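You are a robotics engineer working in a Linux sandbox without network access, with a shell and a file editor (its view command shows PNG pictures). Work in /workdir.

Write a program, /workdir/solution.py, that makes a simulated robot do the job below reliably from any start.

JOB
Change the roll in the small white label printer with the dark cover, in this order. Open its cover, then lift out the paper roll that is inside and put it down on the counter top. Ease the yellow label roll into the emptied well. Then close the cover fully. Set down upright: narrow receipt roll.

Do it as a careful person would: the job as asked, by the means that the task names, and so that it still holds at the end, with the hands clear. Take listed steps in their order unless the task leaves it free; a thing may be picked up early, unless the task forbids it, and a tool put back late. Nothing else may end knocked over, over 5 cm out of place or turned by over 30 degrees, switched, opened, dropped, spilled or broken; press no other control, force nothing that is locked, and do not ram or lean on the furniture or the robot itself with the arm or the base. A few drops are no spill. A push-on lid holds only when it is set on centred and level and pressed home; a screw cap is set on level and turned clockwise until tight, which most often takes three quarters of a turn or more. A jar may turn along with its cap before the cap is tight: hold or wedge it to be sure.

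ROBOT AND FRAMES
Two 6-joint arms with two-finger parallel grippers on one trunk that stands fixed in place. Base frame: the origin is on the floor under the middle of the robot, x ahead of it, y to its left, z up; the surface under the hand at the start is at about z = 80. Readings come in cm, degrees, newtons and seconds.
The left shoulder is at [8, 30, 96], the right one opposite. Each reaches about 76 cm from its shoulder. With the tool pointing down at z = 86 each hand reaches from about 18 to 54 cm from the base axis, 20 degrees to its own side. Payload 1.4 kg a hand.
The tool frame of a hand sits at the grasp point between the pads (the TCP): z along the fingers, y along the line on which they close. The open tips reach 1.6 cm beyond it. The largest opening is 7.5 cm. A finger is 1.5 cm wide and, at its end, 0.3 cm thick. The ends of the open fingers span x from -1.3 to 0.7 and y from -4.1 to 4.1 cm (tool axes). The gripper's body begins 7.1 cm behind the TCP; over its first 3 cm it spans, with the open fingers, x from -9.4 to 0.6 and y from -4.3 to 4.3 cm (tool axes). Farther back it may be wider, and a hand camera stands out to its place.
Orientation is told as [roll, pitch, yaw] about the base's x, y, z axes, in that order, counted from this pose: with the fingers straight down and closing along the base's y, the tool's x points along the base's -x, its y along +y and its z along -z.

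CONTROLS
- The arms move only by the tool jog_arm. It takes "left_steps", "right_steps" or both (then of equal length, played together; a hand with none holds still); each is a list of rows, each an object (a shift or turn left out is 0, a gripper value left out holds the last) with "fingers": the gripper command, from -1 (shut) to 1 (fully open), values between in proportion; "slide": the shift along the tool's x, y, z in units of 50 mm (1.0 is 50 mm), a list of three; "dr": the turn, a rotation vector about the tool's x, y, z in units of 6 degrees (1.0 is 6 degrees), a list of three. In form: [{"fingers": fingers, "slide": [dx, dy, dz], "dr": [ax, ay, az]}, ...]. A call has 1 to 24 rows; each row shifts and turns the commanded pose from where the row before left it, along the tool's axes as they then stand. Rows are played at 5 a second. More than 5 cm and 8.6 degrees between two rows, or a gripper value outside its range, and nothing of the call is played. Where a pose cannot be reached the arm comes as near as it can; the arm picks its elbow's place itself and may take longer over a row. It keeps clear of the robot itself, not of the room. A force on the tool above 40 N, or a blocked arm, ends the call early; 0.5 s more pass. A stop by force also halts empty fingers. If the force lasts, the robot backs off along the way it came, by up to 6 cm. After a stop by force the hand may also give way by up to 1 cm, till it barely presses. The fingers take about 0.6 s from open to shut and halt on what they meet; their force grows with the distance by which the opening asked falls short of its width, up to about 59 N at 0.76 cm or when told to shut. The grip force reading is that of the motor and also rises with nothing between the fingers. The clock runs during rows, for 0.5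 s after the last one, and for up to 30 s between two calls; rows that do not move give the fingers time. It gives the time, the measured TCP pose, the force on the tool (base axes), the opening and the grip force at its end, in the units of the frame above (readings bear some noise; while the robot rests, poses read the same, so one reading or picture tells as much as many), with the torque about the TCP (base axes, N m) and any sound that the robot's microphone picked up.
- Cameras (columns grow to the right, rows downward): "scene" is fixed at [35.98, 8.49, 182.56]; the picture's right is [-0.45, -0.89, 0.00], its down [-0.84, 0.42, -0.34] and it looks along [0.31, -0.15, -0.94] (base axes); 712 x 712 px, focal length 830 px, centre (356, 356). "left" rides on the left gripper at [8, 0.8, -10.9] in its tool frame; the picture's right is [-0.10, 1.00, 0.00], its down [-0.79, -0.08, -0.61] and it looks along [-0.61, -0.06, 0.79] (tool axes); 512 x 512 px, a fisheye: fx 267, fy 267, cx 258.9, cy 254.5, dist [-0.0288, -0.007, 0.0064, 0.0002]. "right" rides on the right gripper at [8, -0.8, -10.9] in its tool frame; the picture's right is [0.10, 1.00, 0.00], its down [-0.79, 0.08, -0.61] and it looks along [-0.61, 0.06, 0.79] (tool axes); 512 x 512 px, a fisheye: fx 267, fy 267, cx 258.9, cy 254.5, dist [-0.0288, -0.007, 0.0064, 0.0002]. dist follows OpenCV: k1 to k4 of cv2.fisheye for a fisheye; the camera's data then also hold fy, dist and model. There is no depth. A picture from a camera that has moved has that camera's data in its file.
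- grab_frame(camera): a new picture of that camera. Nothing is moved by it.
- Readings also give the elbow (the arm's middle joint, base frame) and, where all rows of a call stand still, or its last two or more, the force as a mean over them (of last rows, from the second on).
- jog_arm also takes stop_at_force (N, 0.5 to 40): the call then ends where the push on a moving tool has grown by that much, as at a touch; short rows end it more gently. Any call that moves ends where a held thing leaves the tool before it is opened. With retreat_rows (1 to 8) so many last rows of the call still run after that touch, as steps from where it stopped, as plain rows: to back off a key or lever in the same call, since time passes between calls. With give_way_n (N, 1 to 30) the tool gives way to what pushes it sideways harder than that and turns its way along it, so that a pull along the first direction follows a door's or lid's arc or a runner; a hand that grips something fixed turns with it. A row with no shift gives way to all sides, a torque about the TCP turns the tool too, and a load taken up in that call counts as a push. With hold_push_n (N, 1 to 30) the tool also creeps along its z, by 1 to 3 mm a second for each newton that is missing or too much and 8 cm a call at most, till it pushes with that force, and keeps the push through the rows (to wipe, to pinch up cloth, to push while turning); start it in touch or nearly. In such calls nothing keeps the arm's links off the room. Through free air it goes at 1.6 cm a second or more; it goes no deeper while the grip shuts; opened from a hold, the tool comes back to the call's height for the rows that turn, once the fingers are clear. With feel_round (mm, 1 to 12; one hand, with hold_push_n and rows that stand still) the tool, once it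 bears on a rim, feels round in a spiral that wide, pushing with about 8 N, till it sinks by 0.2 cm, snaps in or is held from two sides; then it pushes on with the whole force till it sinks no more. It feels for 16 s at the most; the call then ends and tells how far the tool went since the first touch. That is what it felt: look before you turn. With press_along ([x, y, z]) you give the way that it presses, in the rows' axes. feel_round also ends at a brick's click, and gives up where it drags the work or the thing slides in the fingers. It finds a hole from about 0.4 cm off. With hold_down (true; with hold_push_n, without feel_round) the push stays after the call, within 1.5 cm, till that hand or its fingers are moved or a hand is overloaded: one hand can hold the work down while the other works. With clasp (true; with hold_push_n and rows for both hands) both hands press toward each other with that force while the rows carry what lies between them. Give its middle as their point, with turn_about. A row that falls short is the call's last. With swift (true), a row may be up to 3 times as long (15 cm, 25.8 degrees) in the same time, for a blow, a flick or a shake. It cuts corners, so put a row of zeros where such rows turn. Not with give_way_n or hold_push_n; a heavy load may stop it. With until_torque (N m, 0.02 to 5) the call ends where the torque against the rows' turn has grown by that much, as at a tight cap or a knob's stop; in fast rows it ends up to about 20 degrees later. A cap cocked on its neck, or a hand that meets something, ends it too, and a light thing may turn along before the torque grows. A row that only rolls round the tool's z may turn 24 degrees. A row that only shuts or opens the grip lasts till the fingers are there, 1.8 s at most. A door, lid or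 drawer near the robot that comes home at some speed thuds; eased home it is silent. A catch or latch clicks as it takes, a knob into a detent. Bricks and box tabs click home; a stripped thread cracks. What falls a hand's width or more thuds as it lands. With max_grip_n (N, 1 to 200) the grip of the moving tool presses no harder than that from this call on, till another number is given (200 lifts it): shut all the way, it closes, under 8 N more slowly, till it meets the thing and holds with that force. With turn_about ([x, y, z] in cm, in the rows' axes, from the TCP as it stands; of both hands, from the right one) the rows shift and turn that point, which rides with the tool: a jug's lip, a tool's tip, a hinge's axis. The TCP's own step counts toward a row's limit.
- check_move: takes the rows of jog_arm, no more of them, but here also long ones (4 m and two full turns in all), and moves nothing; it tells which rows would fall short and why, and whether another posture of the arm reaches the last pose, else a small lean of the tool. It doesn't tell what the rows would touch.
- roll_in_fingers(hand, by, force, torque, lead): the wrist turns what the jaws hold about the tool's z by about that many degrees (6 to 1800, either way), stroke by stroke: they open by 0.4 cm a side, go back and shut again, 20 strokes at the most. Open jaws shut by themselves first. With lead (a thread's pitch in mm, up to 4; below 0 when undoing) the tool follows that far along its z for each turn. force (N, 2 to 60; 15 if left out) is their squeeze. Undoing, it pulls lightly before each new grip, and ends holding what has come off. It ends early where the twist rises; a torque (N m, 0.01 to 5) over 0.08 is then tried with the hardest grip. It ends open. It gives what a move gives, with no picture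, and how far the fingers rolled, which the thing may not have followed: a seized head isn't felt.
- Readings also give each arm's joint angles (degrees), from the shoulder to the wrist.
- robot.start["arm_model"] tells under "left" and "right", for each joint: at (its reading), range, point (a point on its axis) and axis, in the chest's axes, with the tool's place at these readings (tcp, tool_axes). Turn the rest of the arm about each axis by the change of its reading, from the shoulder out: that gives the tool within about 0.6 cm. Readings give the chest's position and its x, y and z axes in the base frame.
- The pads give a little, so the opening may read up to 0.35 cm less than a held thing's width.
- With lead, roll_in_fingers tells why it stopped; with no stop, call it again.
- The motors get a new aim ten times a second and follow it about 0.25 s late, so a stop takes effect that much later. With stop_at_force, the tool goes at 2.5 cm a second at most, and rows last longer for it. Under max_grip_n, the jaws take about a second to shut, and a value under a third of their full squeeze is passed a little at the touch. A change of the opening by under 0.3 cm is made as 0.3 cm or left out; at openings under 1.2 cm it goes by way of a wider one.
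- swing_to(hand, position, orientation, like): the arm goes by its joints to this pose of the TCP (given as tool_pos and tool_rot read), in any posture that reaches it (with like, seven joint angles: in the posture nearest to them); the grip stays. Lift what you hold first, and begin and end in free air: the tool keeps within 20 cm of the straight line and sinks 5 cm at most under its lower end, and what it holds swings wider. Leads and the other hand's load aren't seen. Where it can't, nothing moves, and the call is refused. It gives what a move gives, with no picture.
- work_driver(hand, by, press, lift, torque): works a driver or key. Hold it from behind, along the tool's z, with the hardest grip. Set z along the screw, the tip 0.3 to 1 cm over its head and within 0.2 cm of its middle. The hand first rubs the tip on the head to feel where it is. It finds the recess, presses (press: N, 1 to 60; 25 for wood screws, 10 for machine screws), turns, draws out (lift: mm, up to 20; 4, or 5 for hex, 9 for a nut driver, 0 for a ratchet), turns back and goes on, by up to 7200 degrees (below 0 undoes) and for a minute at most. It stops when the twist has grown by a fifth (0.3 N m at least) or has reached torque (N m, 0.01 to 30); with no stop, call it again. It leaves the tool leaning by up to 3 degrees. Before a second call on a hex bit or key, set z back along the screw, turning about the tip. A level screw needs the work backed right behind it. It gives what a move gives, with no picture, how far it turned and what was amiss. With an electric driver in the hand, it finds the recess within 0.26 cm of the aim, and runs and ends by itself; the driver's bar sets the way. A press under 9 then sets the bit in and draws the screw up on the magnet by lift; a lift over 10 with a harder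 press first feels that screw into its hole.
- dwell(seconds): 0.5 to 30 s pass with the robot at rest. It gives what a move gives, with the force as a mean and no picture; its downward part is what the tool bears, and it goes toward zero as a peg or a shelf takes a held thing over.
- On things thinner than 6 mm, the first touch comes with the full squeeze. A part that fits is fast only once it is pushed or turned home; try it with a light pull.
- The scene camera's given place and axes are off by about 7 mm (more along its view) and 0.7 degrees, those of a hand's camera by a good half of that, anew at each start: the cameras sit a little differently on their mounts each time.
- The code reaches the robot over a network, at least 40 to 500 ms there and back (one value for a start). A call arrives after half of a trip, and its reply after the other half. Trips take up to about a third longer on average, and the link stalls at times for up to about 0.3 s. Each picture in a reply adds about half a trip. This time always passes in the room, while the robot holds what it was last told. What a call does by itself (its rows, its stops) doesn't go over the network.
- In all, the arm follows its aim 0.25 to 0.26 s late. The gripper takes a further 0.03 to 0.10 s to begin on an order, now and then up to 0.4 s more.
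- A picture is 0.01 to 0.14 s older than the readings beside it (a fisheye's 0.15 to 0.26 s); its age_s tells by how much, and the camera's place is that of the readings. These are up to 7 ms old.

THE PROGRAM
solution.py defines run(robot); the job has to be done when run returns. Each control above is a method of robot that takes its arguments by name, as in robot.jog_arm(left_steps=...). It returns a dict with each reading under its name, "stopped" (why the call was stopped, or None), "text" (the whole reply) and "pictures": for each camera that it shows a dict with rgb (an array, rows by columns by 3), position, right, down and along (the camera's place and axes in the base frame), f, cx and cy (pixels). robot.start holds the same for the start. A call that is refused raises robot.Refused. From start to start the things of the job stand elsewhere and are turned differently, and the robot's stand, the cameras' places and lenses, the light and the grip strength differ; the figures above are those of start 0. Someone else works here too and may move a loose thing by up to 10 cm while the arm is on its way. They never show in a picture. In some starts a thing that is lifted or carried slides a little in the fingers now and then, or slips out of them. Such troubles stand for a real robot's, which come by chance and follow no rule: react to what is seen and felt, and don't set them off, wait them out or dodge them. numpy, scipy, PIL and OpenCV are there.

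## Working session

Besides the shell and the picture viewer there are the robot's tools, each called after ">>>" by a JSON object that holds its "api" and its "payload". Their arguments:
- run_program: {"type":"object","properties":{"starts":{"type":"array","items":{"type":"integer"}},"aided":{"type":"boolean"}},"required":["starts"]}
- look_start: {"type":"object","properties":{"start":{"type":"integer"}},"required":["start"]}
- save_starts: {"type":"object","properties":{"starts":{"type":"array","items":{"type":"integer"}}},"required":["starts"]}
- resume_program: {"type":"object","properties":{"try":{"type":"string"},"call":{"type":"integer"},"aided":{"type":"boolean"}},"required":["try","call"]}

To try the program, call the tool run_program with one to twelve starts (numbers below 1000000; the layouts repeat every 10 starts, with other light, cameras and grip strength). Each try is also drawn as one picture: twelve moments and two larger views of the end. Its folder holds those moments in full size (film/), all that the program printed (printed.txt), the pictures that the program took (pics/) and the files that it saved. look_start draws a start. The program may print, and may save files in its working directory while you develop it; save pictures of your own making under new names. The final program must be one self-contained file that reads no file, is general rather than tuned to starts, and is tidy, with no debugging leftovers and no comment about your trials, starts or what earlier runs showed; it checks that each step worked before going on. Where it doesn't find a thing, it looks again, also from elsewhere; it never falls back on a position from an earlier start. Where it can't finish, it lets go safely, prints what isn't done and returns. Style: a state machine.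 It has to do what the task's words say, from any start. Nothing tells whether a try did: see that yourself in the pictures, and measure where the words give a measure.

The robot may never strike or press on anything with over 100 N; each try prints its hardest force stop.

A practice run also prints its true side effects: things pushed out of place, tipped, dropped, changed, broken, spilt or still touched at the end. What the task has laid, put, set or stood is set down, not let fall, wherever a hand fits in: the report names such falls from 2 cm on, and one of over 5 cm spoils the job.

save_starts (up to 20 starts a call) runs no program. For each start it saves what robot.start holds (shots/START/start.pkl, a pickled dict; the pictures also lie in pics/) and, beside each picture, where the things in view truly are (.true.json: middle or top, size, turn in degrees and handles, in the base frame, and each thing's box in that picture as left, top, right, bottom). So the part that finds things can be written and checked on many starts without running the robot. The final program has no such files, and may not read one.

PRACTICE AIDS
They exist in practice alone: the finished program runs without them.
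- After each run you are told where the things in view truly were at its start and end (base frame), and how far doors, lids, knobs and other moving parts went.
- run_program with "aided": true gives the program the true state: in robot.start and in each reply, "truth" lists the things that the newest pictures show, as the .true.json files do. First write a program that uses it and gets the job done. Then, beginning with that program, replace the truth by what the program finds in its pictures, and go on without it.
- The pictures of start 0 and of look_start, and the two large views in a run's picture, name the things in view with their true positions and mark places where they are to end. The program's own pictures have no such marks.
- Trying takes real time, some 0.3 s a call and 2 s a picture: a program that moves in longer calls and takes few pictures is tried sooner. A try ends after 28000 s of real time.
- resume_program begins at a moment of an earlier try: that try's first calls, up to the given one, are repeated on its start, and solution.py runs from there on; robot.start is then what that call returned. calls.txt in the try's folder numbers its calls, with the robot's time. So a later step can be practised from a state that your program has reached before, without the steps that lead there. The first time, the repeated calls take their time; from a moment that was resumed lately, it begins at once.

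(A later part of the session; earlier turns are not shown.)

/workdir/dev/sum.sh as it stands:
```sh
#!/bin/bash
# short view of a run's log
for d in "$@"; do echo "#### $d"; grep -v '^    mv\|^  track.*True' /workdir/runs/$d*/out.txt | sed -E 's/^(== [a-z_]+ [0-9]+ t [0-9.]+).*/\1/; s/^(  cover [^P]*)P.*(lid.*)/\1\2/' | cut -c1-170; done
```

>>> {"api": "run_program", "payload": {"starts": [40,41,62,43,44,45], "aided": true}}

```text
start 40: the program ran to its end; ended at 338 s after 222 calls; force stops 0; side effects: receipt printer roll tipped; picture: runs/031_start40/film.png
truly, at the start (base frame, cm): label printer lid middle [65.6, -15.6, 92.2], turned to -0.0 degrees (shut 0.0, open 79.0); narrow receipt roll middle [67.0, -15.6, 88.2], turned 90.0 degrees; sales counter top top [59.5, 25.0, 80.0], turned -90.0 degrees; yellow label roll middle [38.4, -23.1, 82.2], turned -30.0 degrees; label printer well top [67.0, -15.6, 86.0], turned -90.0 degrees; bundle of void invoices middle [38.5, 37.0, 80.3], turned -90.0 degrees; label printer print key middle [60.8, -26.4, 91.7], slid to -0.0 (shut 0.0, open 0.4); label printer middle [67.0, -20.0, 85.5], turned -90.0 degrees; fresh ribbon cassette middle [35.5, -59.0, 81.4], turned -90.0 degrees; label printer power switch middle [72.5, -27.9, 91.5], turned to -7.0 degrees (shut -7.0, open 7.0); wad of banknotes middle [37.5, 63.0, 80.5], turned -90.0 degrees; banknote counter start key middle [64.3, 52.6, 95.7], slid to -0.0 (shut 0.0, open 0.4); sales counter third upper drawer middle [42.9, -8.5, 61.9], slid to 0.0 (shut 0.0, open 28.5); uv note checker power switch middle [74.7, 28.0, 94.5], turned to -7.0 degrees (shut -7.0, open 7.0); uv note checker middle [71.8, 35.0, 87.0], turned -90.0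 degrees; receipt printer lid middle [71.1, 11.9, 90.2], turned to -0.0 degrees (shut 0.0, open 79.0)
truly, at the end (base frame, cm): label printer lid middle [72.3, -15.5, 98.7], turned to 83.5 degrees (shut 0.0, open 79.0); narrow receipt roll middle [50.4, -5.3, 82.0], turned -151.0 degrees; sales counter top top [59.5, 25.0, 80.0], turned -90.0 degrees; yellow label roll middle [38.4, -23.1, 82.2], turned -30.0 degrees; label printer well top [67.0, -15.5, 86.0], turned -90.0 degrees; bundle of void invoices middle [38.5, 37.0, 80.3], turned -90.0 degrees; receipt printer print key middle [67.3, 2.1, 89.7], slid to -0.0 (shut 0.0, open 0.4); label printer print key middle [60.8, -26.4, 91.8], slid to -0.0 (shut 0.0, open 0.4); label printer middle [67.0, -20.0, 85.5], turned -90.0 degrees; receipt printer lid middle [71.1, 11.9, 90.2], turned to -0.0 degrees (shut 0.0, open 79.0); receipt printer middle [72.5, 8.0, 84.5], turned -90.0 degrees; receipt printer power switch middle [77.0, 0.6, 89.5], turned to -7.0 degrees (shut -7.0, open 7.0); label printer power switch middle [72.5, -27.9, 91.5], turned to -7.0 degrees (shut -7.0, open 7.0); sales counter third upper drawer middle [42.9, -8.5, 61.9], slid to 0.0 (shut 0.0, open 28.5); wad of banknotes middle [37.5, 63.0, 80.5], turned -90.0 degrees; banknote counter start key middle [64.3, 52.6, 95.7], slid to -0.0 (shut 0.0, open 0.4)
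truly, parts that move: label printer lid turns from 0 (shut) to 79 (open) degrees: -0 at the start, -0 to 83.6 on the way, 83.5 at the end; label printer print key slides from 0 (shut) to 4 (open) mm: -0 at the start, -0 to -0 on the way, -0 at the end; label printer power switch turns from -7 (shut) to 7 (open) degrees: -7 at the start, -7 to -7 on the way, -7 at the end; banknote counter start key slides from 0 (shut) to 4 (open) mm: -0 at the start, -0 to -0 on the way, -0 at the end; sales counter third upper drawer slides from 0 (shut) to 285 (open) mm: 0 at the start, 0 to 0 on the way, 0 at the end; uv note checker power switch turns from -7 (shut) to 7 (open) degrees: -7 at the start, -7 to -7 on the way, -7 at the end; receipt printer lid turns from 0 (shut) to 79 (open) degrees: -0 at the start, -0 to -0 on the way, -0 at the end; dot matrix invoice printer lid turns from 0 (shut) to 79 (open) degrees: -0 at the start, -0 to -0 on the way, -0 at the end
stand_roll: the move was cut short (injected drop)
recover: the old roll is not in the fingers
stand_roll: the move was cut short (stopped in row 5 (right hand): the held thing left the tool; the commanded pose is now the measured one)
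recover: the old roll is not in the fingers
Not done: stand the old roll on the counter; put the yellow roll into the well; close the cover

start 41: the program ran to its end; ended at 418 s after 225 calls; force stops 0; side effects: none; picture: runs/031_start41/film.png
truly, at the start (base frame, cm): label printer lid middle [60.6, -20.6, 92.2], turned to -0.0 degrees (shut 0.0, open 79.0); narrow receipt roll middle [62.0, -20.6, 88.2], turned 90.0 degrees; sales counter top top [54.5, 20.0, 80.0], turned -90.0 degrees; yellow label roll middle [44.7, -31.5, 82.2], turned 144.0 degrees; label printer well top [62.0, -20.6, 86.0], turned -90.0 degrees; bundle of void invoices middle [33.5, 32.0, 80.3], turned -90.0 degrees; label printer print key middle [55.8, -31.4, 91.7], slid to -0.0 (shut 0.0, open 0.4); label printer middle [62.0, -25.0, 85.5], turned -90.0 degrees; banknote counter start key middle [59.3, 47.6, 95.7], slid to -0.0 (shut 0.0, open 0.4); label printer power switch middle [67.5, -32.9, 91.5], turned to -7.0 degrees (shut -7.0, open 7.0); wad of banknotes middle [32.5, 58.0, 80.5], turned -90.0 degrees; uv note checker middle [66.8, 30.0, 87.0], turned -90.0 degrees; uv note checker power switch middle [69.7, 23.0, 94.5], turned to -7.0 degrees (shut -7.0, open 7.0); sales counter third upper drawer middle [37.9, -13.5, 61.9], slid to 0.0 (shut 0.0, open 28.5); receipt printer lid middle [66.1, 6.9, 90.2], turned to -0.0 degrees (shut 0.0, open 79.0); receipt printer print key middle [62.3, -2.9, 89.7], slid to -0.0 (shut 0.0, open 0.4)
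truly, at the end (base frame, cm): label printer lid middle [60.6, -20.6, 92.2], turned to -0.0 degrees (shut 0.0, open 79.0); narrow receipt roll middle [42.5, -10.6, 82.2], turned 119.0 degrees; sales counter top top [54.5, 20.0, 80.0], turned -90.0 degrees; yellow label roll middle [62.2, -20.7, 88.2], turned 147.0 degrees; label printer well top [62.0, -20.6, 86.0], turned -90.0 degrees; bundle of void invoices middle [33.5, 32.0, 80.3], turned -90.0 degrees; receipt printer print key middle [62.3, -2.9, 89.7], slid to -0.0 (shut 0.0, open 0.4); label printer print key middle [55.8, -31.4, 91.8], slid to -0.0 (shut 0.0, open 0.4); banknote counter start key middle [59.3, 47.6, 95.7], slid to -0.0 (shut 0.0, open 0.4); label printer middle [62.0, -25.0, 85.5], turned -90.0 degrees; wad of banknotes middle [32.5, 58.0, 80.5], turned -90.0 degrees; uv note checker middle [66.8, 30.0, 87.0], turned -90.0 degrees; uv note checker power switch middle [69.7, 23.0, 94.5], turned to -7.0 degrees (shut -7.0, open 7.0); receipt printer lid middle [66.1, 6.9, 90.2], turned to -0.0 degrees (shut 0.0, open 79.0); receipt printer power switch middle [72.0, -4.4, 89.5], turned to -7.0 degrees (shut -7.0, open 7.0); receipt printer middle [67.5, 3.0, 84.5], turned -90.0 degrees
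truly, parts that move: label printer lid turns from 0 (shut) to 79 (open) degrees: -0 at the start, -0 to 83.3 on the way, -0 at the end; label printer print key slides from 0 (shut) to 4 (open) mm: -0 at the start, -0 to -0 on the way, -0 at the end; banknote counter start key slides from 0 (shut) to 4 (open) mm: -0 at the start, -0 to -0 on the way, -0 at the end; label printer power switch turns from -7 (shut) to 7 (open) degrees: -7 at the start, -7 to -7 on the way, -7 at the end; uv note checker power switch turns from -7 (shut) to 7 (open) degrees: -7 at the start, -7 to -7 on the way, -7 at the end; sales counter third upper drawer slides from 0 (shut) to 285 (open) mm: 0 at the start, 0 to 0 on the way, 0 at the end; receipt printer lid turns from 0 (shut) to 79 (open) degrees: -0 at the start, -0 to -0 on the way, -0 at the end; receipt printer print key slides from 0 (shut) to 4 (open) mm: -0 at the start, -0 to -0 on the way, -0 at the end
take_roll: the move was cut short (injected drop)
recover: the old roll is not in the fingers
take_roll: the move was cut short (stopped in row 10 (right hand): the held thing left the tool; the commanded pose is now the measured one)
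recover: the old roll is not in the fingers
load_roll: the move was cut short (injected drop)
recover: the yellow roll is not in the fingers
load_roll: the move was cut short (stopped in row 4 (right hand): the held thing left the tool; the commanded pose is now the measured one)
recover: the yellow roll is not in the fingers
take_roll: the move was cut short (stopped in row 6 (right hand): the held thing left the tool; the commanded pose is now the measured one)
recover: the yellow roll is not in the fingers
load_roll: the move was cut short (stopped in row 4 (right hand): the held thing left the tool; the commanded pose is now the measured one)
recover: the yellow roll is not in the fingers
The roll is changed and the cover is shut.

start 62: the program ran to its end; ended at 399 s after 236 calls; force stops 0; side effects: none; picture: runs/031_start62/film.png
truly, at the start (base frame, cm): label printer lid middle [70.6, -10.6, 92.2], turned to -0.0 degrees (shut 0.0, open 79.0); narrow receipt roll middle [72.0, -10.6, 88.2], turned 90.0 degrees; sales counter top top [64.5, 30.0, 80.0], turned -90.0 degrees; yellow label roll middle [42.8, -16.3, 82.2], turned -121.0 degrees; bundle of void invoices middle [43.5, 42.0, 80.3], turned -90.0 degrees; fresh ribbon cassette middle [40.5, -54.0, 81.4], turned -90.0 degrees; label printer print key middle [65.8, -21.4, 91.7], slid to -0.0 (shut 0.0, open 0.4); label printer middle [72.0, -15.0, 85.5], turned -90.0 degrees; sales counter third upper drawer middle [47.9, -3.5, 61.9], slid to 0.0 (shut 0.0, open 28.5); label printer power switch middle [77.5, -22.9, 91.5], turned to -7.0 degrees (shut -7.0, open 7.0); receipt printer lid middle [76.1, 16.9, 90.2], turned to -0.0 degrees (shut 0.0, open 79.0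); wad of banknotes middle [42.5, 68.0, 80.5], turned -90.0 degrees; receipt printer print key middle [72.3, 7.1, 89.7], slid to -0.0 (shut 0.0, open 0.4); uv note checker power switch middle [79.7, 33.0, 94.5], turned to -7.0 degrees (shut -7.0, open 7.0); dot matrix invoice printer lid middle [75.8, -47.8, 95.0], turned to -0.0 degrees (shut 0.0, open 79.0); banknote counter start key middle [69.3, 57.6, 95.7], slid to -0.0 (shut 0.0, open 0.4)
truly, at the end (base frame, cm): label printer lid middle [68.5, -10.1, 92.2], turned to -0.0 degrees (shut 0.0, open 79.0); narrow receipt roll middle [55.4, -0.1, 82.2], turned 113.0 degrees; sales counter top top [64.5, 30.0, 80.0], turned -90.0 degrees; yellow label roll middle [68.7, -7.6, 88.2], turned -126.0 degrees; label printer well top [69.9, -9.8, 86.0], turned -79.0 degrees; bundle of void invoices middle [43.5, 42.0, 80.3], turned -90.0 degrees; receipt printer print key middle [72.3, 7.1, 89.7], slid to -0.0 (shut 0.0, open 0.4); label printer print key middle [66.0, -21.7, 91.8], slid to -0.0 (shut 0.0, open 0.4); label printer middle [70.8, -14.2, 85.5], turned -79.0 degrees; receipt printer lid middle [76.1, 16.9, 90.2], turned to -0.0 degrees (shut 0.0, open 79.0); receipt printer power switch middle [82.0, 5.6, 89.5], turned to -7.0 degrees (shut -7.0, open 7.0); receipt printer middle [77.5, 13.0, 84.5], turned -90.0 degrees; label printer power switch middle [77.8, -20.8, 91.5], turned to -7.0 degrees (shut -7.0, open 7.0); sales counter third upper drawer middle [47.9, -3.5, 61.9], slid to 0.0 (shut 0.0, open 28.5); wad of banknotes middle [42.5, 68.0, 80.5], turned -90.0 degrees; uv note checker power switch middle [79.7, 33.0, 94.5], turned to -7.0 degrees (shut -7.0, open 7.0)
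truly, parts that move: label printer lid turns from 0 (shut) to 79 (open) degrees: -0 at the start, -0 to 84.2 on the way, -0 at the end; label printer print key slides from 0 (shut) to 4 (open) mm: -0 at the start, -0 to -0 on the way, -0 at the end; sales counter third upper drawer slides from 0 (shut) to 285 (open) mm: 0 at the start, 0 to 0 on the way, 0 at the end; label printer power switch turns from -7 (shut) to 7 (open) degrees: -7 at the start, -7 to -7 on the way, -7 at the end; receipt printer lid turns from 0 (shut) to 79 (open) degrees: -0 at the start, -0 to -0 on the way, -0 at the end; receipt printer print key slides from 0 (shut) to 4 (open) mm: -0 at the start, -0 to -0 on the way, -0 at the end; uv note checker power switch turns from -7 (shut) to 7 (open) degrees: -7 at the start, -7 to -7 on the way, -7 at the end; dot matrix invoice printer lid turns from 0 (shut) to 79 (open) degrees: -0 at the start, -0 to -0 on the way, -0 at the end
take_roll: the move was cut short (injected drop)
recover: the old roll is not in the fingers
load_roll: the move was cut short (injected drop)
recover: the yellow roll is not in the fingers
load_roll: the printer is not where it was
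The roll is changed and the cover is shut.

start 43: the program ran to its end; ended at 287 s after 168 calls; force stops 0; side effects: none; picture: runs/031_start43/film.png
truly, at the start (base frame, cm): label printer lid middle [60.6, -20.6, 92.2], turned to -0.0 degrees (shut 0.0, open 79.0); narrow receipt roll middle [62.0, -20.6, 88.2], turned 90.0 degrees; sales counter top top [54.5, 20.0, 80.0], turned -90.0 degrees; yellow label roll middle [40.5, -19.1, 82.2], turned -112.0 degrees; label printer well top [62.0, -20.6, 86.0], turned -90.0 degrees; bundle of void invoices middle [33.5, 32.0, 80.3], turned -90.0 degrees; label printer print key middle [55.8, -31.4, 91.7], slid to -0.0 (shut 0.0, open 0.4); label printer middle [62.0, -25.0, 85.5], turned -90.0 degrees; banknote counter start key middle [59.3, 47.6, 95.7], slid to -0.0 (shut 0.0, open 0.4); label printer power switch middle [67.5, -32.9, 91.5], turned to -7.0 degrees (shut -7.0, open 7.0); wad of banknotes middle [32.5, 58.0, 80.5], turned -90.0 degrees; uv note checker middle [66.8, 30.0, 87.0], turned -90.0 degrees; uv note checker power switch middle [69.7, 23.0, 94.5], turned to -7.0 degrees (shut -7.0, open 7.0); receipt printer lid middle [66.1, 6.9, 90.2], turned to -0.0 degrees (shut 0.0, open 79.0); receipt printer print key middle [62.3, -2.9, 89.7], slid to -0.0 (shut 0.0, open 0.4); fresh ribbon cassette middle [30.5, -64.0, 81.4], turned -90.0 degrees
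truly, at the end (base frame, cm): label printer lid middle [60.6, -20.5, 92.2], turned to -0.0 degrees (shut 0.0, open 79.0); narrow receipt roll middle [42.2, 1.6, 82.2], turned 138.0 degrees; sales counter top top [54.5, 20.0, 80.0], turned -90.0 degrees; yellow label roll middle [62.0, -20.5, 88.2], turned -112.0 degrees; label printer well top [62.0, -20.5, 86.0], turned -90.0 degrees; bundle of void invoices middle [33.5, 32.0, 80.3], turned -90.0 degrees; receipt printer print key middle [62.3, -2.9, 89.7], slid to -0.0 (shut 0.0, open 0.4); receipt printer lid middle [66.1, 6.9, 90.2], turned to -0.0 degrees (shut 0.0, open 79.0); banknote counter start key middle [59.3, 47.6, 95.7], slid to -0.0 (shut 0.0, open 0.4); receipt printer middle [67.5, 3.0, 84.5], turned -90.0 degrees; wad of banknotes middle [32.5, 58.0, 80.5], turned -90.0 degrees; uv note checker middle [66.8, 30.0, 87.0], turned -90.0 degrees; uv note checker power switch middle [69.7, 23.0, 94.5], turned to -7.0 degrees (shut -7.0, open 7.0); receipt printer power switch middle [72.0, -4.4, 89.5], turned to -7.0 degrees (shut -7.0, open 7.0); label printer middle [62.0, -25.0, 85.5], turned -90.0 degrees; label printer print key middle [55.8, -31.4, 91.8], slid to -0.0 (shut 0.0, open 0.4)
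truly, parts that move: label printer lid turns from 0 (shut) to 79 (open) degrees: -0 at the start, -0 to 82.7 on the way, -0 at the end; label printer print key slides from 0 (shut) to 4 (open) mm: -0 at the start, -0 to -0 on the way, -0 at the end; banknote counter start key slides from 0 (shut) to 4 (open) mm: -0 at the start, -0 to -0 on the way, -0 at the end; label printer power switch turns from -7 (shut) to 7 (open) degrees: -7 at the start, -7 to -7 on the way, -7 at the end; uv note checker power switch turns from -7 (shut) to 7 (open) degrees: -7 at the start, -7 to -7 on the way, -7 at the end; receipt printer lid turns from 0 (shut) to 79 (open) degrees: -0 at the start, -0 to -0 on the way, -0 at the end; receipt printer print key slides from 0 (shut) to 4 (open) mm: -0 at the start, -0 to -0 on the way, -0 at the end; receipt printer power switch turns from -7 (shut) to 7 (open) degrees: -7 at the start, -7 to -7 on the way, -7 at the end
take_roll: the move was cut short (injected drop)
recover: the old roll is not in the fingers
load_roll: the move was cut short (injected drop)
recover: the yellow roll is not in the fingers
The roll is changed and the cover is shut.

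start 44: the program ran to its end; ended at 247 s after 124 calls; force stops 0; side effects: receipt printer roll was dropped, not set down; narrow receipt roll was let fall 13 cm into its place; picture: runs/031_start44/film.png
truly, at the start (base frame, cm): label printer lid middle [60.6, -15.6, 92.2], turned to -0.0 degrees (shut 0.0, open 79.0); narrow receipt roll middle [62.0, -15.6, 88.2], turned 90.0 degrees; sales counter top top [54.5, 25.0, 80.0], turned -90.0 degrees; yellow label roll middle [43.0, -9.8, 82.2], turned -70.0 degrees; label printer well top [62.0, -15.6, 86.0], turned -90.0 degrees; bundle of void invoices middle [33.5, 37.0, 80.3], turned -90.0 degrees; label printer print key middle [55.8, -26.4, 91.7], slid to -0.0 (shut 0.0, open 0.4); label printer middle [62.0, -20.0, 85.5], turned -90.0 degrees; label printer power switch middle [67.5, -27.9, 91.5], turned to -7.0 degrees (shut -7.0, open 7.0); uv note checker power switch middle [69.7, 28.0, 94.5], turned to -7.0 degrees (shut -7.0, open 7.0); uv note checker middle [66.8, 35.0, 87.0], turned -90.0 degrees; banknote counter start key middle [59.3, 52.6, 95.7], slid to -0.0 (shut 0.0, open 0.4); fresh ribbon cassette middle [30.5, -59.0, 81.4], turned -90.0 degrees; receipt printer lid middle [66.1, 11.9, 90.2], turned to -0.0 degrees (shut 0.0, open 79.0); wad of banknotes middle [32.5, 63.0, 80.5], turned -90.0 degrees; dot matrix invoice printer lid middle [65.8, -52.8, 95.0], turned to -0.0 degrees (shut 0.0, open 79.0)
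truly, at the end (base frame, cm): label printer lid middle [67.3, -15.5, 98.7], turned to 83.8 degrees (shut 0.0, open 79.0); narrow receipt roll middle [44.6, -15.8, 82.2], turned 89.0 degrees; sales counter top top [54.5, 25.0, 80.0], turned -90.0 degrees; yellow label roll middle [43.0, -9.8, 82.2], turned -70.0 degrees; label printer well top [62.0, -15.6, 86.0], turned -90.0 degrees; bundle of void invoices middle [33.5, 37.0, 80.3], turned -90.0 degrees; label printer print key middle [55.8, -26.4, 91.8], slid to -0.0 (shut 0.0, open 0.4); label printer power switch middle [67.5, -27.9, 91.5], turned to -7.0 degrees (shut -7.0, open 7.0); label printer middle [62.0, -20.0, 85.5], turned -90.0 degrees; uv note checker power switch middle [69.7, 28.0, 94.5], turned to -7.0 degrees (shut -7.0, open 7.0); uv note checker middle [66.8, 35.0, 87.0], turned -90.0 degrees; banknote counter start key middle [59.3, 52.6, 95.7], slid to -0.0 (shut 0.0, open 0.4); receipt printer print key middle [62.3, 2.1, 89.7], slid to -0.0 (shut 0.0, open 0.4); receipt printer lid middle [66.1, 11.9, 90.2], turned to -0.0 degrees (shut 0.0, open 79.0); dot matrix invoice printer lid middle [65.8, -52.8, 95.0], turned to -0.0 degrees (shut 0.0, open 79.0); receipt printer power switch middle [72.0, 0.6, 89.5], turned to -7.0 degrees (shut -7.0, open 7.0)
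truly, parts that move: label printer lid turns from 0 (shut) to 79 (open) degrees: -0 at the start, -0 to 83.8 on the way, 83.8 at the end; label printer print key slides from 0 (shut) to 4 (open) mm: -0 at the start, -0 to -0 on the way, -0 at the end; label printer power switch turns from -7 (shut) to 7 (open) degrees: -7 at the start, -7 to -7 on the way, -7 at the end; uv note checker power switch turns from -7 (shut) to 7 (open) degrees: -7 at the start, -7 to -7 on the way, -7 at the end; banknote counter start key slides from 0 (shut) to 4 (open) mm: -0 at the start, -0 to -0 on the way, -0 at the end; receipt printer lid turns from 0 (shut) to 79 (open) degrees: -0 at the start, -0 to -0 on the way, -0 at the end; dot matrix invoice printer lid turns from 0 (shut) to 79 (open) degrees: -0 at the start, -0 to -0 on the way, -0 at the end; receipt printer print key slides from 0 (shut) to 4 (open) mm: -0 at the start, -0 to -0 on the way, -0 at the end
stand_roll: the move was cut short (injected drop)
recover: the old roll is not in the fingers
take_roll: there is no room for the hand at the old roll
take_roll: there is no room for the hand at the old roll
take_roll: there is no room for the hand at the old roll
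take_roll: there is no room for the hand at the old roll
take_roll: there is no room for the hand at the old roll
take_roll: there is no room for the hand at the old roll
take_roll: there is no room for the hand at the old roll
Not done: stand the old roll on the counter; put the yellow roll into the well; close the cover

start 45: the program ran to its end; ended at 312 s after 176 calls; force stops 0; side effects: none; picture: runs/031_start45/film.png
truly, at the start (base frame, cm): label printer lid middle [65.6, -15.6, 92.2], turned to -0.0 degrees (shut 0.0, open 79.0); narrow receipt roll middle [67.0, -15.6, 88.2], turned 90.0 degrees; sales counter top top [59.5, 25.0, 80.0], turned -90.0 degrees; yellow label roll middle [43.3, -28.2, 82.2], turned 20.0 degrees; label printer well top [67.0, -15.6, 86.0], turned -90.0 degrees; bundle of void invoices middle [38.5, 37.0, 80.3], turned -90.0 degrees; label printer print key middle [60.8, -26.4, 91.7], slid to -0.0 (shut 0.0, open 0.4); label printer middle [67.0, -20.0, 85.5], turned -90.0 degrees; fresh ribbon cassette middle [35.5, -59.0, 81.4], turned -90.0 degrees; label printer power switch middle [72.5, -27.9, 91.5], turned to -7.0 degrees (shut -7.0, open 7.0); wad of banknotes middle [37.5, 63.0, 80.5], turned -90.0 degrees; banknote counter start key middle [64.3, 52.6, 95.7], slid to -0.0 (shut 0.0, open 0.4); uv note checker power switch middle [74.7, 28.0, 94.5], turned to -7.0 degrees (shut -7.0, open 7.0); uv note checker middle [71.8, 35.0, 87.0], turned -90.0 degrees; receipt printer lid middle [71.1, 11.9, 90.2], turned to -0.0 degrees (shut 0.0, open 79.0); dot matrix invoice printer lid middle [70.8, -52.8, 95.0], turned to -0.0 degrees (shut 0.0, open 79.0)
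truly, at the end (base frame, cm): label printer lid middle [65.6, -15.6, 92.2], turned to -0.0 degrees (shut 0.0, open 79.0); narrow receipt roll middle [47.2, -7.4, 82.2], turned 95.0 degrees; sales counter top top [59.5, 25.0, 80.0], turned -90.0 degrees; label printer well top [67.0, -15.6, 86.0], turned -90.0 degrees; bundle of void invoices middle [38.5, 37.0, 80.3], turned -90.0 degrees; label printer print key middle [60.8, -26.4, 91.8], slid to -0.0 (shut 0.0, open 0.4); receipt printer print key middle [67.3, 2.1, 89.7], slid to -0.0 (shut 0.0, open 0.4); label printer middle [67.0, -20.0, 85.5], turned -90.0 degrees; receipt printer lid middle [71.1, 11.9, 90.2], turned to -0.0 degrees (shut 0.0, open 79.0); receipt printer power switch middle [77.0, 0.6, 89.5], turned to -7.0 degrees (shut -7.0, open 7.0); label printer power switch middle [72.5, -27.9, 91.5], turned to -7.0 degrees (shut -7.0, open 7.0); receipt printer middle [72.5, 8.0, 84.5], turned -90.0 degrees; wad of banknotes middle [37.5, 63.0, 80.5], turned -90.0 degrees; banknote counter start key middle [64.3, 52.6, 95.7], slid to -0.0 (shut 0.0, open 0.4); uv note checker power switch middle [74.7, 28.0, 94.5], turned to -7.0 degrees (shut -7.0, open 7.0); uv note checker middle [71.8, 35.0, 87.0], turned -90.0 degrees
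truly, parts that move: label printer lid turns from 0 (shut) to 79 (open) degrees: -0 at the start, -0 to 83.3 on the way, -0 at the end; label printer print key slides from 0 (shut) to 4 (open) mm: -0 at the start, -0 to -0 on the way, -0 at the end; label printer power switch turns from -7 (shut) to 7 (open) degrees: -7 at the start, -7 to -7 on the way, -7 at the end; banknote counter start key slides from 0 (shut) to 4 (open) mm: -0 at the start, -0 to -0 on the way, -0 at the end; uv note checker power switch turns from -7 (shut) to 7 (open) degrees: -7 at the start, -7 to -7 on the way, -7 at the end; receipt printer lid turns from 0 (shut) to 79 (open) degrees: -0 at the start, -0 to -0 on the way, -0 at the end; dot matrix invoice printer lid turns from 0 (shut) to 79 (open) degrees: -0 at the start, -0 to -0 on the way, -0 at the end; receipt printer print key slides from 0 (shut) to 4 (open) mm: -0 at the start, -0 to -0 on the way, -0 at the end
stand_roll: the move was cut short (injected drop)
recover: the old roll is not in the fingers
stand_roll: the move was cut short (stopped in row 12 (right hand): the held thing left the tool; the commanded pose is now the measured one)
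recover: the old roll is not in the fingers
load_roll: the move was cut short (injected drop)
recover: the yellow roll is not in the fingers
The roll is changed and the cover is shut.
```

```bash
cd /workdir && dev/sum.sh 031_start40 | sed -n '/== stand_roll/,$p' | grep -v "cover\|== survey\|== recover\|PRINT rec" | cut -c1-135 | head -90
```

```text
== stand_roll 41 t 65.7
  spot 43 yellow roll scene False 0.41/19 true [-28.6 -7.6 -8.8] tilt 0
  choose [-16.9 10.0 -7.8] tilt 50 yaw 29
DROP old roll [-15.9 6.7 1.6]
PRINT stand_roll: the move was cut short (injected drop)
== take_roll 52 t 82.4
  spot 54 old roll hand True 0.85/39 [-19.5 0.9 -9.0] LYING -148 true [-19.5 0.9 -9.0] tilt 90
  choose [-19.5 0.9 -8.7] tilt 25 yaw 32
  spot 58 old roll hand True 1.00/60 [-19.4 1.0 -9.0] LYING -148 true [-19.5 0.9 -9.0] tilt 90
  spot 60 old roll hand True 0.95/57 [-19.3 0.9 -9.0] LYING -148 true [-19.5 0.9 -9.0] tilt 90
== stand_roll 65 t 101.7
  spot 66 yellow roll scene False 0.21/9 true [-28.6 -7.6 -8.8] tilt 0
  choose [-20.0 10.1 -8.6] tilt 26 yaw -239
  seat 69 [0.1 -0.0 0.1] 115 -> None 0.70/42 None true [-20.1 9.2 -6.3] tilt 93
  track 69 False 0.00/0 [1.6 1.0 -0.2 0.3 1.3 -1.9]
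  choose [-20.0 10.1 -8.6] tilt 26 yaw -239
  track 76 False 0.71/10 [1.6 1.0 -0.2 0.3 1.3 -1.9]
  spot 76 old roll hand True 1.00/60 [-19.8 10.1 -9.0] LYING -59 true [-20.1 9.5 -9.0] tilt 90
== take_roll 76 t 115.6
  spot 78 old roll hand True 0.98/41 [-20.2 9.5 -8.8] LYING -58 true [-20.1 9.5 -9.0] tilt 90
  choose [-20.2 9.5 -8.5] tilt 25 yaw -59
  spot 82 old roll hand True 1.00/60 [-20.2 9.4 -8.8] LYING -58 true [-20.1 9.5 -9.0] tilt 90
  spot 84 old roll hand True 0.93/56 [-20.2 9.4 -8.9] LYING -58 true [-20.1 9.5 -9.0] tilt 90
== stand_roll 88 t 136.6
  spot 89 yellow roll scene True 0.85/51 [-28.4 -7.6 -8.8] up true [-28.6 -7.6 -8.8] tilt 0
  choose [-17.0 10.0 -8.6] tilt 26 yaw -256
  seat 93 [0.1 0.0 0.2] 115 -> None 0.63/38 None true [-17.7 10.2 -6.7] tilt 89
  track 93 False 0.86/18 [1.8 0.6 0.1 -0.7 0.1 -1.5]
  choose [-17.0 10.0 -8.6] tilt 26 yaw -256
  track 100 False 0.89/24 [1.8 0.6 0.1 -0.7 0.1 -1.5]
  spot 100 old roll hand True 0.92/55 [-17.0 10.3 -8.8] LYING 104 true [-17.7 10.2 -9.0] tilt 90
== take_roll 100 t 152.9
  spot 102 old roll hand True 0.98/45 [-17.7 10.2 -9.0] LYING 105 true [-17.7 10.2 -9.0] tilt 90
  choose [-17.7 10.2 -8.7] tilt 25 yaw -255
  track 106 False 0.88/22 [1.5 0.6 -0.0 -0.2 1.5 -1.9]
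  spot 106 old roll hand True 0.90/54 [-17.6 10.4 -8.9] LYING 104 true [-17.7 10.2 -9.0] tilt 90
  track 108 False 0.86/18 [1.5 0.6 -0.0 -0.2 1.5 -1.9]
  spot 108 old roll hand True 0.90/54 [-17.7 10.4 -8.9] LYING 104 true [-17.7 10.2 -9.0] tilt 90
== stand_roll 111 t 173.0
  spot 112 yellow roll scene True 0.85/51 [-28.4 -7.6 -8.8] up true [-28.6 -7.6 -8.8] tilt 0
  choose [-20.1 10.2 -9.0] tilt 26 yaw -239
   ! 114 ['stopped in row 5 (right hand): the held thing left the tool; the commanded pose is now the measured one']
PRINT stand_roll: the move was cut short (stopped in row 5 (right hand): the held thing left the tool; the commanded pose is now the me
== take_roll 121 t 188.2
  spot 123 old roll hand True 0.96/44 [-19.1 10.6 -8.9] LYING 111 true [-19.0 10.5 -9.0] tilt 90
  choose [-19.1 10.6 -8.6] tilt 25 yaw -248
  track 127 False 0.85/17 [1.4 0.6 0.0 -0.3 1.2 -1.8]
  spot 127 old roll hand True 1.00/60 [-19.0 10.9 -8.9] LYING 112 true [-19.0 10.5 -9.0] tilt 90
  track 129 False 0.79/11 [1.4 0.6 0.0 -0.3 1.2 -1.8]
  spot 129 old roll hand True 0.97/58 [-19.1 10.9 -8.9] LYING 112 true [-19.0 10.5 -9.0] tilt 90
== stand_roll 133 t 208.3
  spot 134 yellow roll scene True 0.85/51 [-28.4 -7.5 -8.8] up true [-28.6 -7.6 -8.8] tilt 0
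  choose [-17.0 10.0 -8.7] tilt 24 yaw -61
  seat 138 [0.0 -0.0 0.0] 115 -> None 0.63/38 None true [-16.7 10.2 -5.1] tilt 89
  track 138 False 0.00/0 [1.4 0.6 0.0 -0.3 1.2 -1.8]
  choose [-17.0 10.0 -8.7] tilt 24 yaw -61
  spot 146 old roll hand True 1.00/60 [-16.6 10.2 -8.9] LYING -59 true [-16.6 10.2 -9.0] tilt 90
== take_roll 146 t 227.2
  spot 148 old roll hand True 0.98/41 [-16.6 10.3 -8.9] LYING -59 true [-16.6 10.2 -9.0] tilt 90
  choose [-16.6 10.3 -8.6] tilt 25 yaw 30
  spot 152 old roll hand True 0.90/38 [-16.6 10.3 -8.9] LYING -59 true [-16.6 10.2 -9.0] tilt 90
  spot 154 old roll hand True 0.88/37 [-16.5 10.3 -8.9] LYING -59 true [-16.6 10.2 -9.0] tilt 90
== stand_roll 159 t 247.3
  spot 160 yellow roll scene True 0.85/51 [-28.4 -7.5 -8.8] up true [-28.6 -7.6 -8.8] tilt 0
  choose [-16.5 10.3 -8.1] tilt 30 yaw 29
  seat 163 [0.9 0.0 0.3] 90 -> None 0.64/27 None true [-16.8 10.2 -5.2] tilt 90
  choose [-16.5 10.3 -8.1] tilt 30 yaw 29
  spot 170 old roll hand True 0.93/39 [-17.1 10.1 -8.9] LYING 118 true [-17.0 10.1 -9.0] tilt 90
== take_roll 170 t 258.9
  spot 172 old roll hand True 1.00/42 [-17.1 10.1 -8.8] LYING 118 true [-17.0 10.1 -9.0] tilt 90
  choose [-17.1 10.1 -8.5] tilt 25 yaw -61
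  spot 176 old roll hand True 1.00/60 [-17.0 10.0 -8.9] LYING 119 true [-17.0 10.1 -9.0] tilt 90
  spot 178 old roll hand True 1.00/60 [-17.1 10.0 -8.8] LYING 119 true [-17.0 10.1 -9.0] tilt 90
== stand_roll 183 t 279.6
  spot 184 yellow roll scene True 0.85/51 [-28.4 -7.5 -8.8] up true [-28.6 -7.6 -8.8] tilt 0
  choose [-17.0 9.9 -8.0] tilt 26 yaw -256
  seat 188 [0.2 -0.0 0.7] 115 -> None 0.67/40 None true [-17.3 10.1 -6.2] tilt 90
  track 188 False 0.96/25 [1.8 0.6 0.1 -0.6 0.1 -1.4]
  choose [-17.0 9.9 -8.0] tilt 26 yaw -256
  track 195 False 0.81/22 [1.8 0.6 0.1 -0.6 0.1 -1.4]
  spot 195 old roll hand True 0.97/58 [-16.6 10.1 -8.8] LYING -75 true [-17.4 10.0 -9.0] tilt 90
== take_roll 195 t 296.2
  spot 197 old roll hand True 1.00/46 [-17.4 10.1 -9.1] LYING -75 true [-17.4 10.0 -9.0] tilt 90
  choose [-17.4 10.1 -8.8] tilt 25 yaw -255
  track 201 False 0.86/25 [1.5 0.6 -0.0 -0.1 1.5 -1.8]
  spot 201 old roll hand True 0.95/57 [-17.2 10.3 -8.9] LYING -75 true [-17.4 10.0 -9.0] tilt 90
  track 203 False 0.92/24 [1.5 0.6 -0.0 -0.1 1.5 -1.8]
  spot 203 old roll hand True 0.93/56 [-17.3 10.3 -8.9] LYING -75 true [-17.4 10.0 -9.0] tilt 90
== stand_roll 208 t 319.0
  spot 209 yellow roll scene True 0.85/51 [-28.4 -7.5 -8.8] up true [-28.6 -7.6 -8.8] tilt 0
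```

```bash
cd /workdir && dev/sum.sh 031_start62 | sed -n '/DROP yellow/,/== draw/p' | grep -v "== survey\|== recover\|PRINT rec" | cut -c1-135 | head -60; grep "^==" runs/031_start62/out.txt | cut -c1-120 | tail -14
```

```text
DROP yellow roll [-16.2 -0.6 6.2]
PRINT load_roll: the move was cut short (injected drop)
  cover 83.4 0.60/42 lid 83.5
== take_roll 105 t 172.1
  spot 107 yellow roll hand True 0.98/59 [-15.4 -0.0 -9.0] LYING 21 true [-15.5 -0.0 -9.0] tilt 90
  choose [-15.4 -0.0 -8.7] tilt 40 yaw 21
  spot 111 yellow roll hand True 0.77/46 [-15.3 -0.1 -9.0] LYING 21 true [-15.5 -0.0 -9.0] tilt 90
  spot 113 yellow roll hand True 0.73/44 [-15.3 -0.1 -9.0] LYING 21 true [-15.5 -0.0 -9.0] tilt 90
== load_roll 116 t 187.9
  seat 117 [0.0 -0.0 -0.1] 130 -> None 0.72/43 None true [-15.9 -0.2 -6.5] tilt 92
== stand_roll 117 t 187.9
  spot 118 old roll scene True 0.77/46 [-16.6 10.8 -8.8] up true [-16.6 10.5 -8.8] tilt 0
  choose [-20.0 -7.9 -8.8] tilt 40 yaw -255
  seat 121 [0.0 -0.0 -0.1] 130 -> None 0.57/17 None true [-20.3 -7.6 -5.0] tilt 91
  choose [-20.0 -7.9 -8.8] tilt 40 yaw -255
  spot 128 yellow roll hand True 0.80/48 [-20.1 -7.8 -9.0] LYING 104 true [-20.0 -7.8 -9.0] tilt 90
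== take_roll 128 t 202.2
  spot 130 yellow roll hand True 0.98/41 [-20.0 -7.7 -8.8] LYING 104 true [-20.0 -7.8 -9.0] tilt 90
  choose [-20.0 -7.7 -8.5] tilt -26 yaw -255
  spot 134 yellow roll hand True 0.95/40 [-20.0 -7.7 -8.8] LYING 104 true [-20.0 -7.8 -9.0] tilt 90
  spot 136 yellow roll hand True 0.98/41 [-20.0 -7.8 -8.8] LYING 105 true [-20.0 -7.8 -9.0] tilt 90
== load_roll 139 t 221.5
  seat 140 [0.2 0.0 -0.1] 64 -> [0.2 0.0 0.1] 69 0.78/36 [-20.0 -8.0 -6.3] true [-20.1 -7.8 -6.3] tilt 90
  seat 143 [0.2 0.0 0.1] 69 -> None 0.70/32 None true [-4.6 0.5 5.5] tilt 10
  seat 147 [0.2 0.0 0.1] 69 -> None 0.72/33 None true [-0.2 0.1 4.1] tilt 4
  track 159 False 0.24/34 [0.9 0.7 -1.1 0.3 2.6 -0.8]
  track 159 False 0.49/32 [0.9 0.7 -1.1 0.3 2.6 -0.8]
PRINT load_roll: the printer is not where it was
  cover 72.5 0.56/40 lid 73.1
== swing_cover 166 t 272.6
  cover 83.3 0.58/40 lid 83.4
== take_roll 174 t 289.3
  spot 176 yellow roll hand True 0.81/34 [-0.2 -0.6 -2.8] up true [-0.4 -0.6 -2.8] tilt 0
  spot 179 yellow roll hand True 0.76/29 [-0.3 -0.7 -2.7] up true [-0.4 -0.6 -2.8] tilt 0
== load_roll 186 t 309.7
  seat 187 [1.3 -0.0 0.3] 51 -> [1.3 -0.0 0.3] 51 0.83/35 [-5.2 -0.3 2.8] true [-5.0 -0.3 2.8] tilt 3
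  seat 189 [1.3 -0.0 0.3] 51 -> [1.2 -0.0 0.3] 51 0.88/37 [-4.7 -0.0 6.1] true [-4.7 0.3 6.1] tilt 1
  seat 191 [1.2 -0.0 0.3] 51 -> [1.2 -0.0 0.3] 51 0.90/38 [0.4 0.1 3.7] true [0.3 -0.3 3.4] tilt 5
  spot 200 yellow roll hand True 0.89/39 [0.7 -0.3 -2.8] up true [0.5 -0.3 -2.8] tilt 0
  cover 83.4 0.61/42 lid 83.4
== draw_cover 202 t 331.9
== survey 100 t 166.3 P[72.0,-15.0,85.5]/0.0 W[55.4,-0.1,82.2]/0 Y[56.5,-10.6,82.0]/90 lid 83.5
== take_roll 105 t 172.1 P[72.0,-15.0,85.5]/0.0 W[55.4,-0.1,82.2]/0 Y[56.5,-10.6,82.0]/90 lid 83.5
== load_roll 116 t 187.9 P[72.0,-15.0,85.5]/0.0 W[55.4,-0.1,82.2]/0 Y[56.1,-10.8,84.5]/92 lid 83.5
== stand_roll 117 t 187.9 P[72.0,-15.0,85.5]/0.0 W[55.4,-0.1,82.2]/0 Y[56.1,-10.8,84.5]/92 lid 83.5
== take_roll 128 t 202.2 P[72.0,-15.0,85.5]/0.0 W[55.4,-0.1,82.2]/0 Y[52.0,-18.3,82.0]/90 lid 83.5
== load_roll 139 t 221.5 P[72.0,-15.0,85.5]/0.0 W[55.4,-0.1,82.2]/0 Y[51.9,-18.4,84.7]/90 lid 83.5
== recover 159 t 257.0 P[68.3,-14.8,90.2]/3.0 W[55.4,-0.1,82.2]/0 Y[68.3,-10.2,92.9]/2 lid 83.7
== survey 161 t 265.4 P[68.3,-14.6,89.2]/6.0 W[55.4,-0.1,82.2]/0 Y[68.1,-10.0,91.8]/3 lid 83.7
== swing_cover 166 t 272.6 P[70.8,-14.2,85.5]/11.0 W[55.4,-0.1,82.2]/0 Y[69.7,-10.5,88.2]/0 lid 73.1
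== take_roll 174 t 289.3 P[70.8,-14.2,85.5]/11.0 W[55.4,-0.1,82.2]/0 Y[69.7,-10.5,88.2]/0 lid 83.4
== load_roll 186 t 309.7 P[70.8,-14.2,85.5]/11.0 W[55.4,-0.1,82.2]/0 Y[65.1,-11.1,93.8]/3 lid 83.4
== draw_cover 202 t 331.9 P[70.8,-14.2,85.5]/11.0 W[55.4,-0.1,82.2]/0 Y[70.5,-10.0,88.2]/0 lid 83.4
== latch_cover 210 t 354.1 P[70.8,-14.2,85.5]/11.0 W[55.4,-0.1,82.2]/0 Y[68.7,-7.6,88.2]/0 lid 2.4
== check 231 t 393.8 P[70.8,-14.2,85.5]/11.0 W[55.4,-0.1,82.2]/0 Y[68.7,-7.6,88.2]/0 lid -0.0
```

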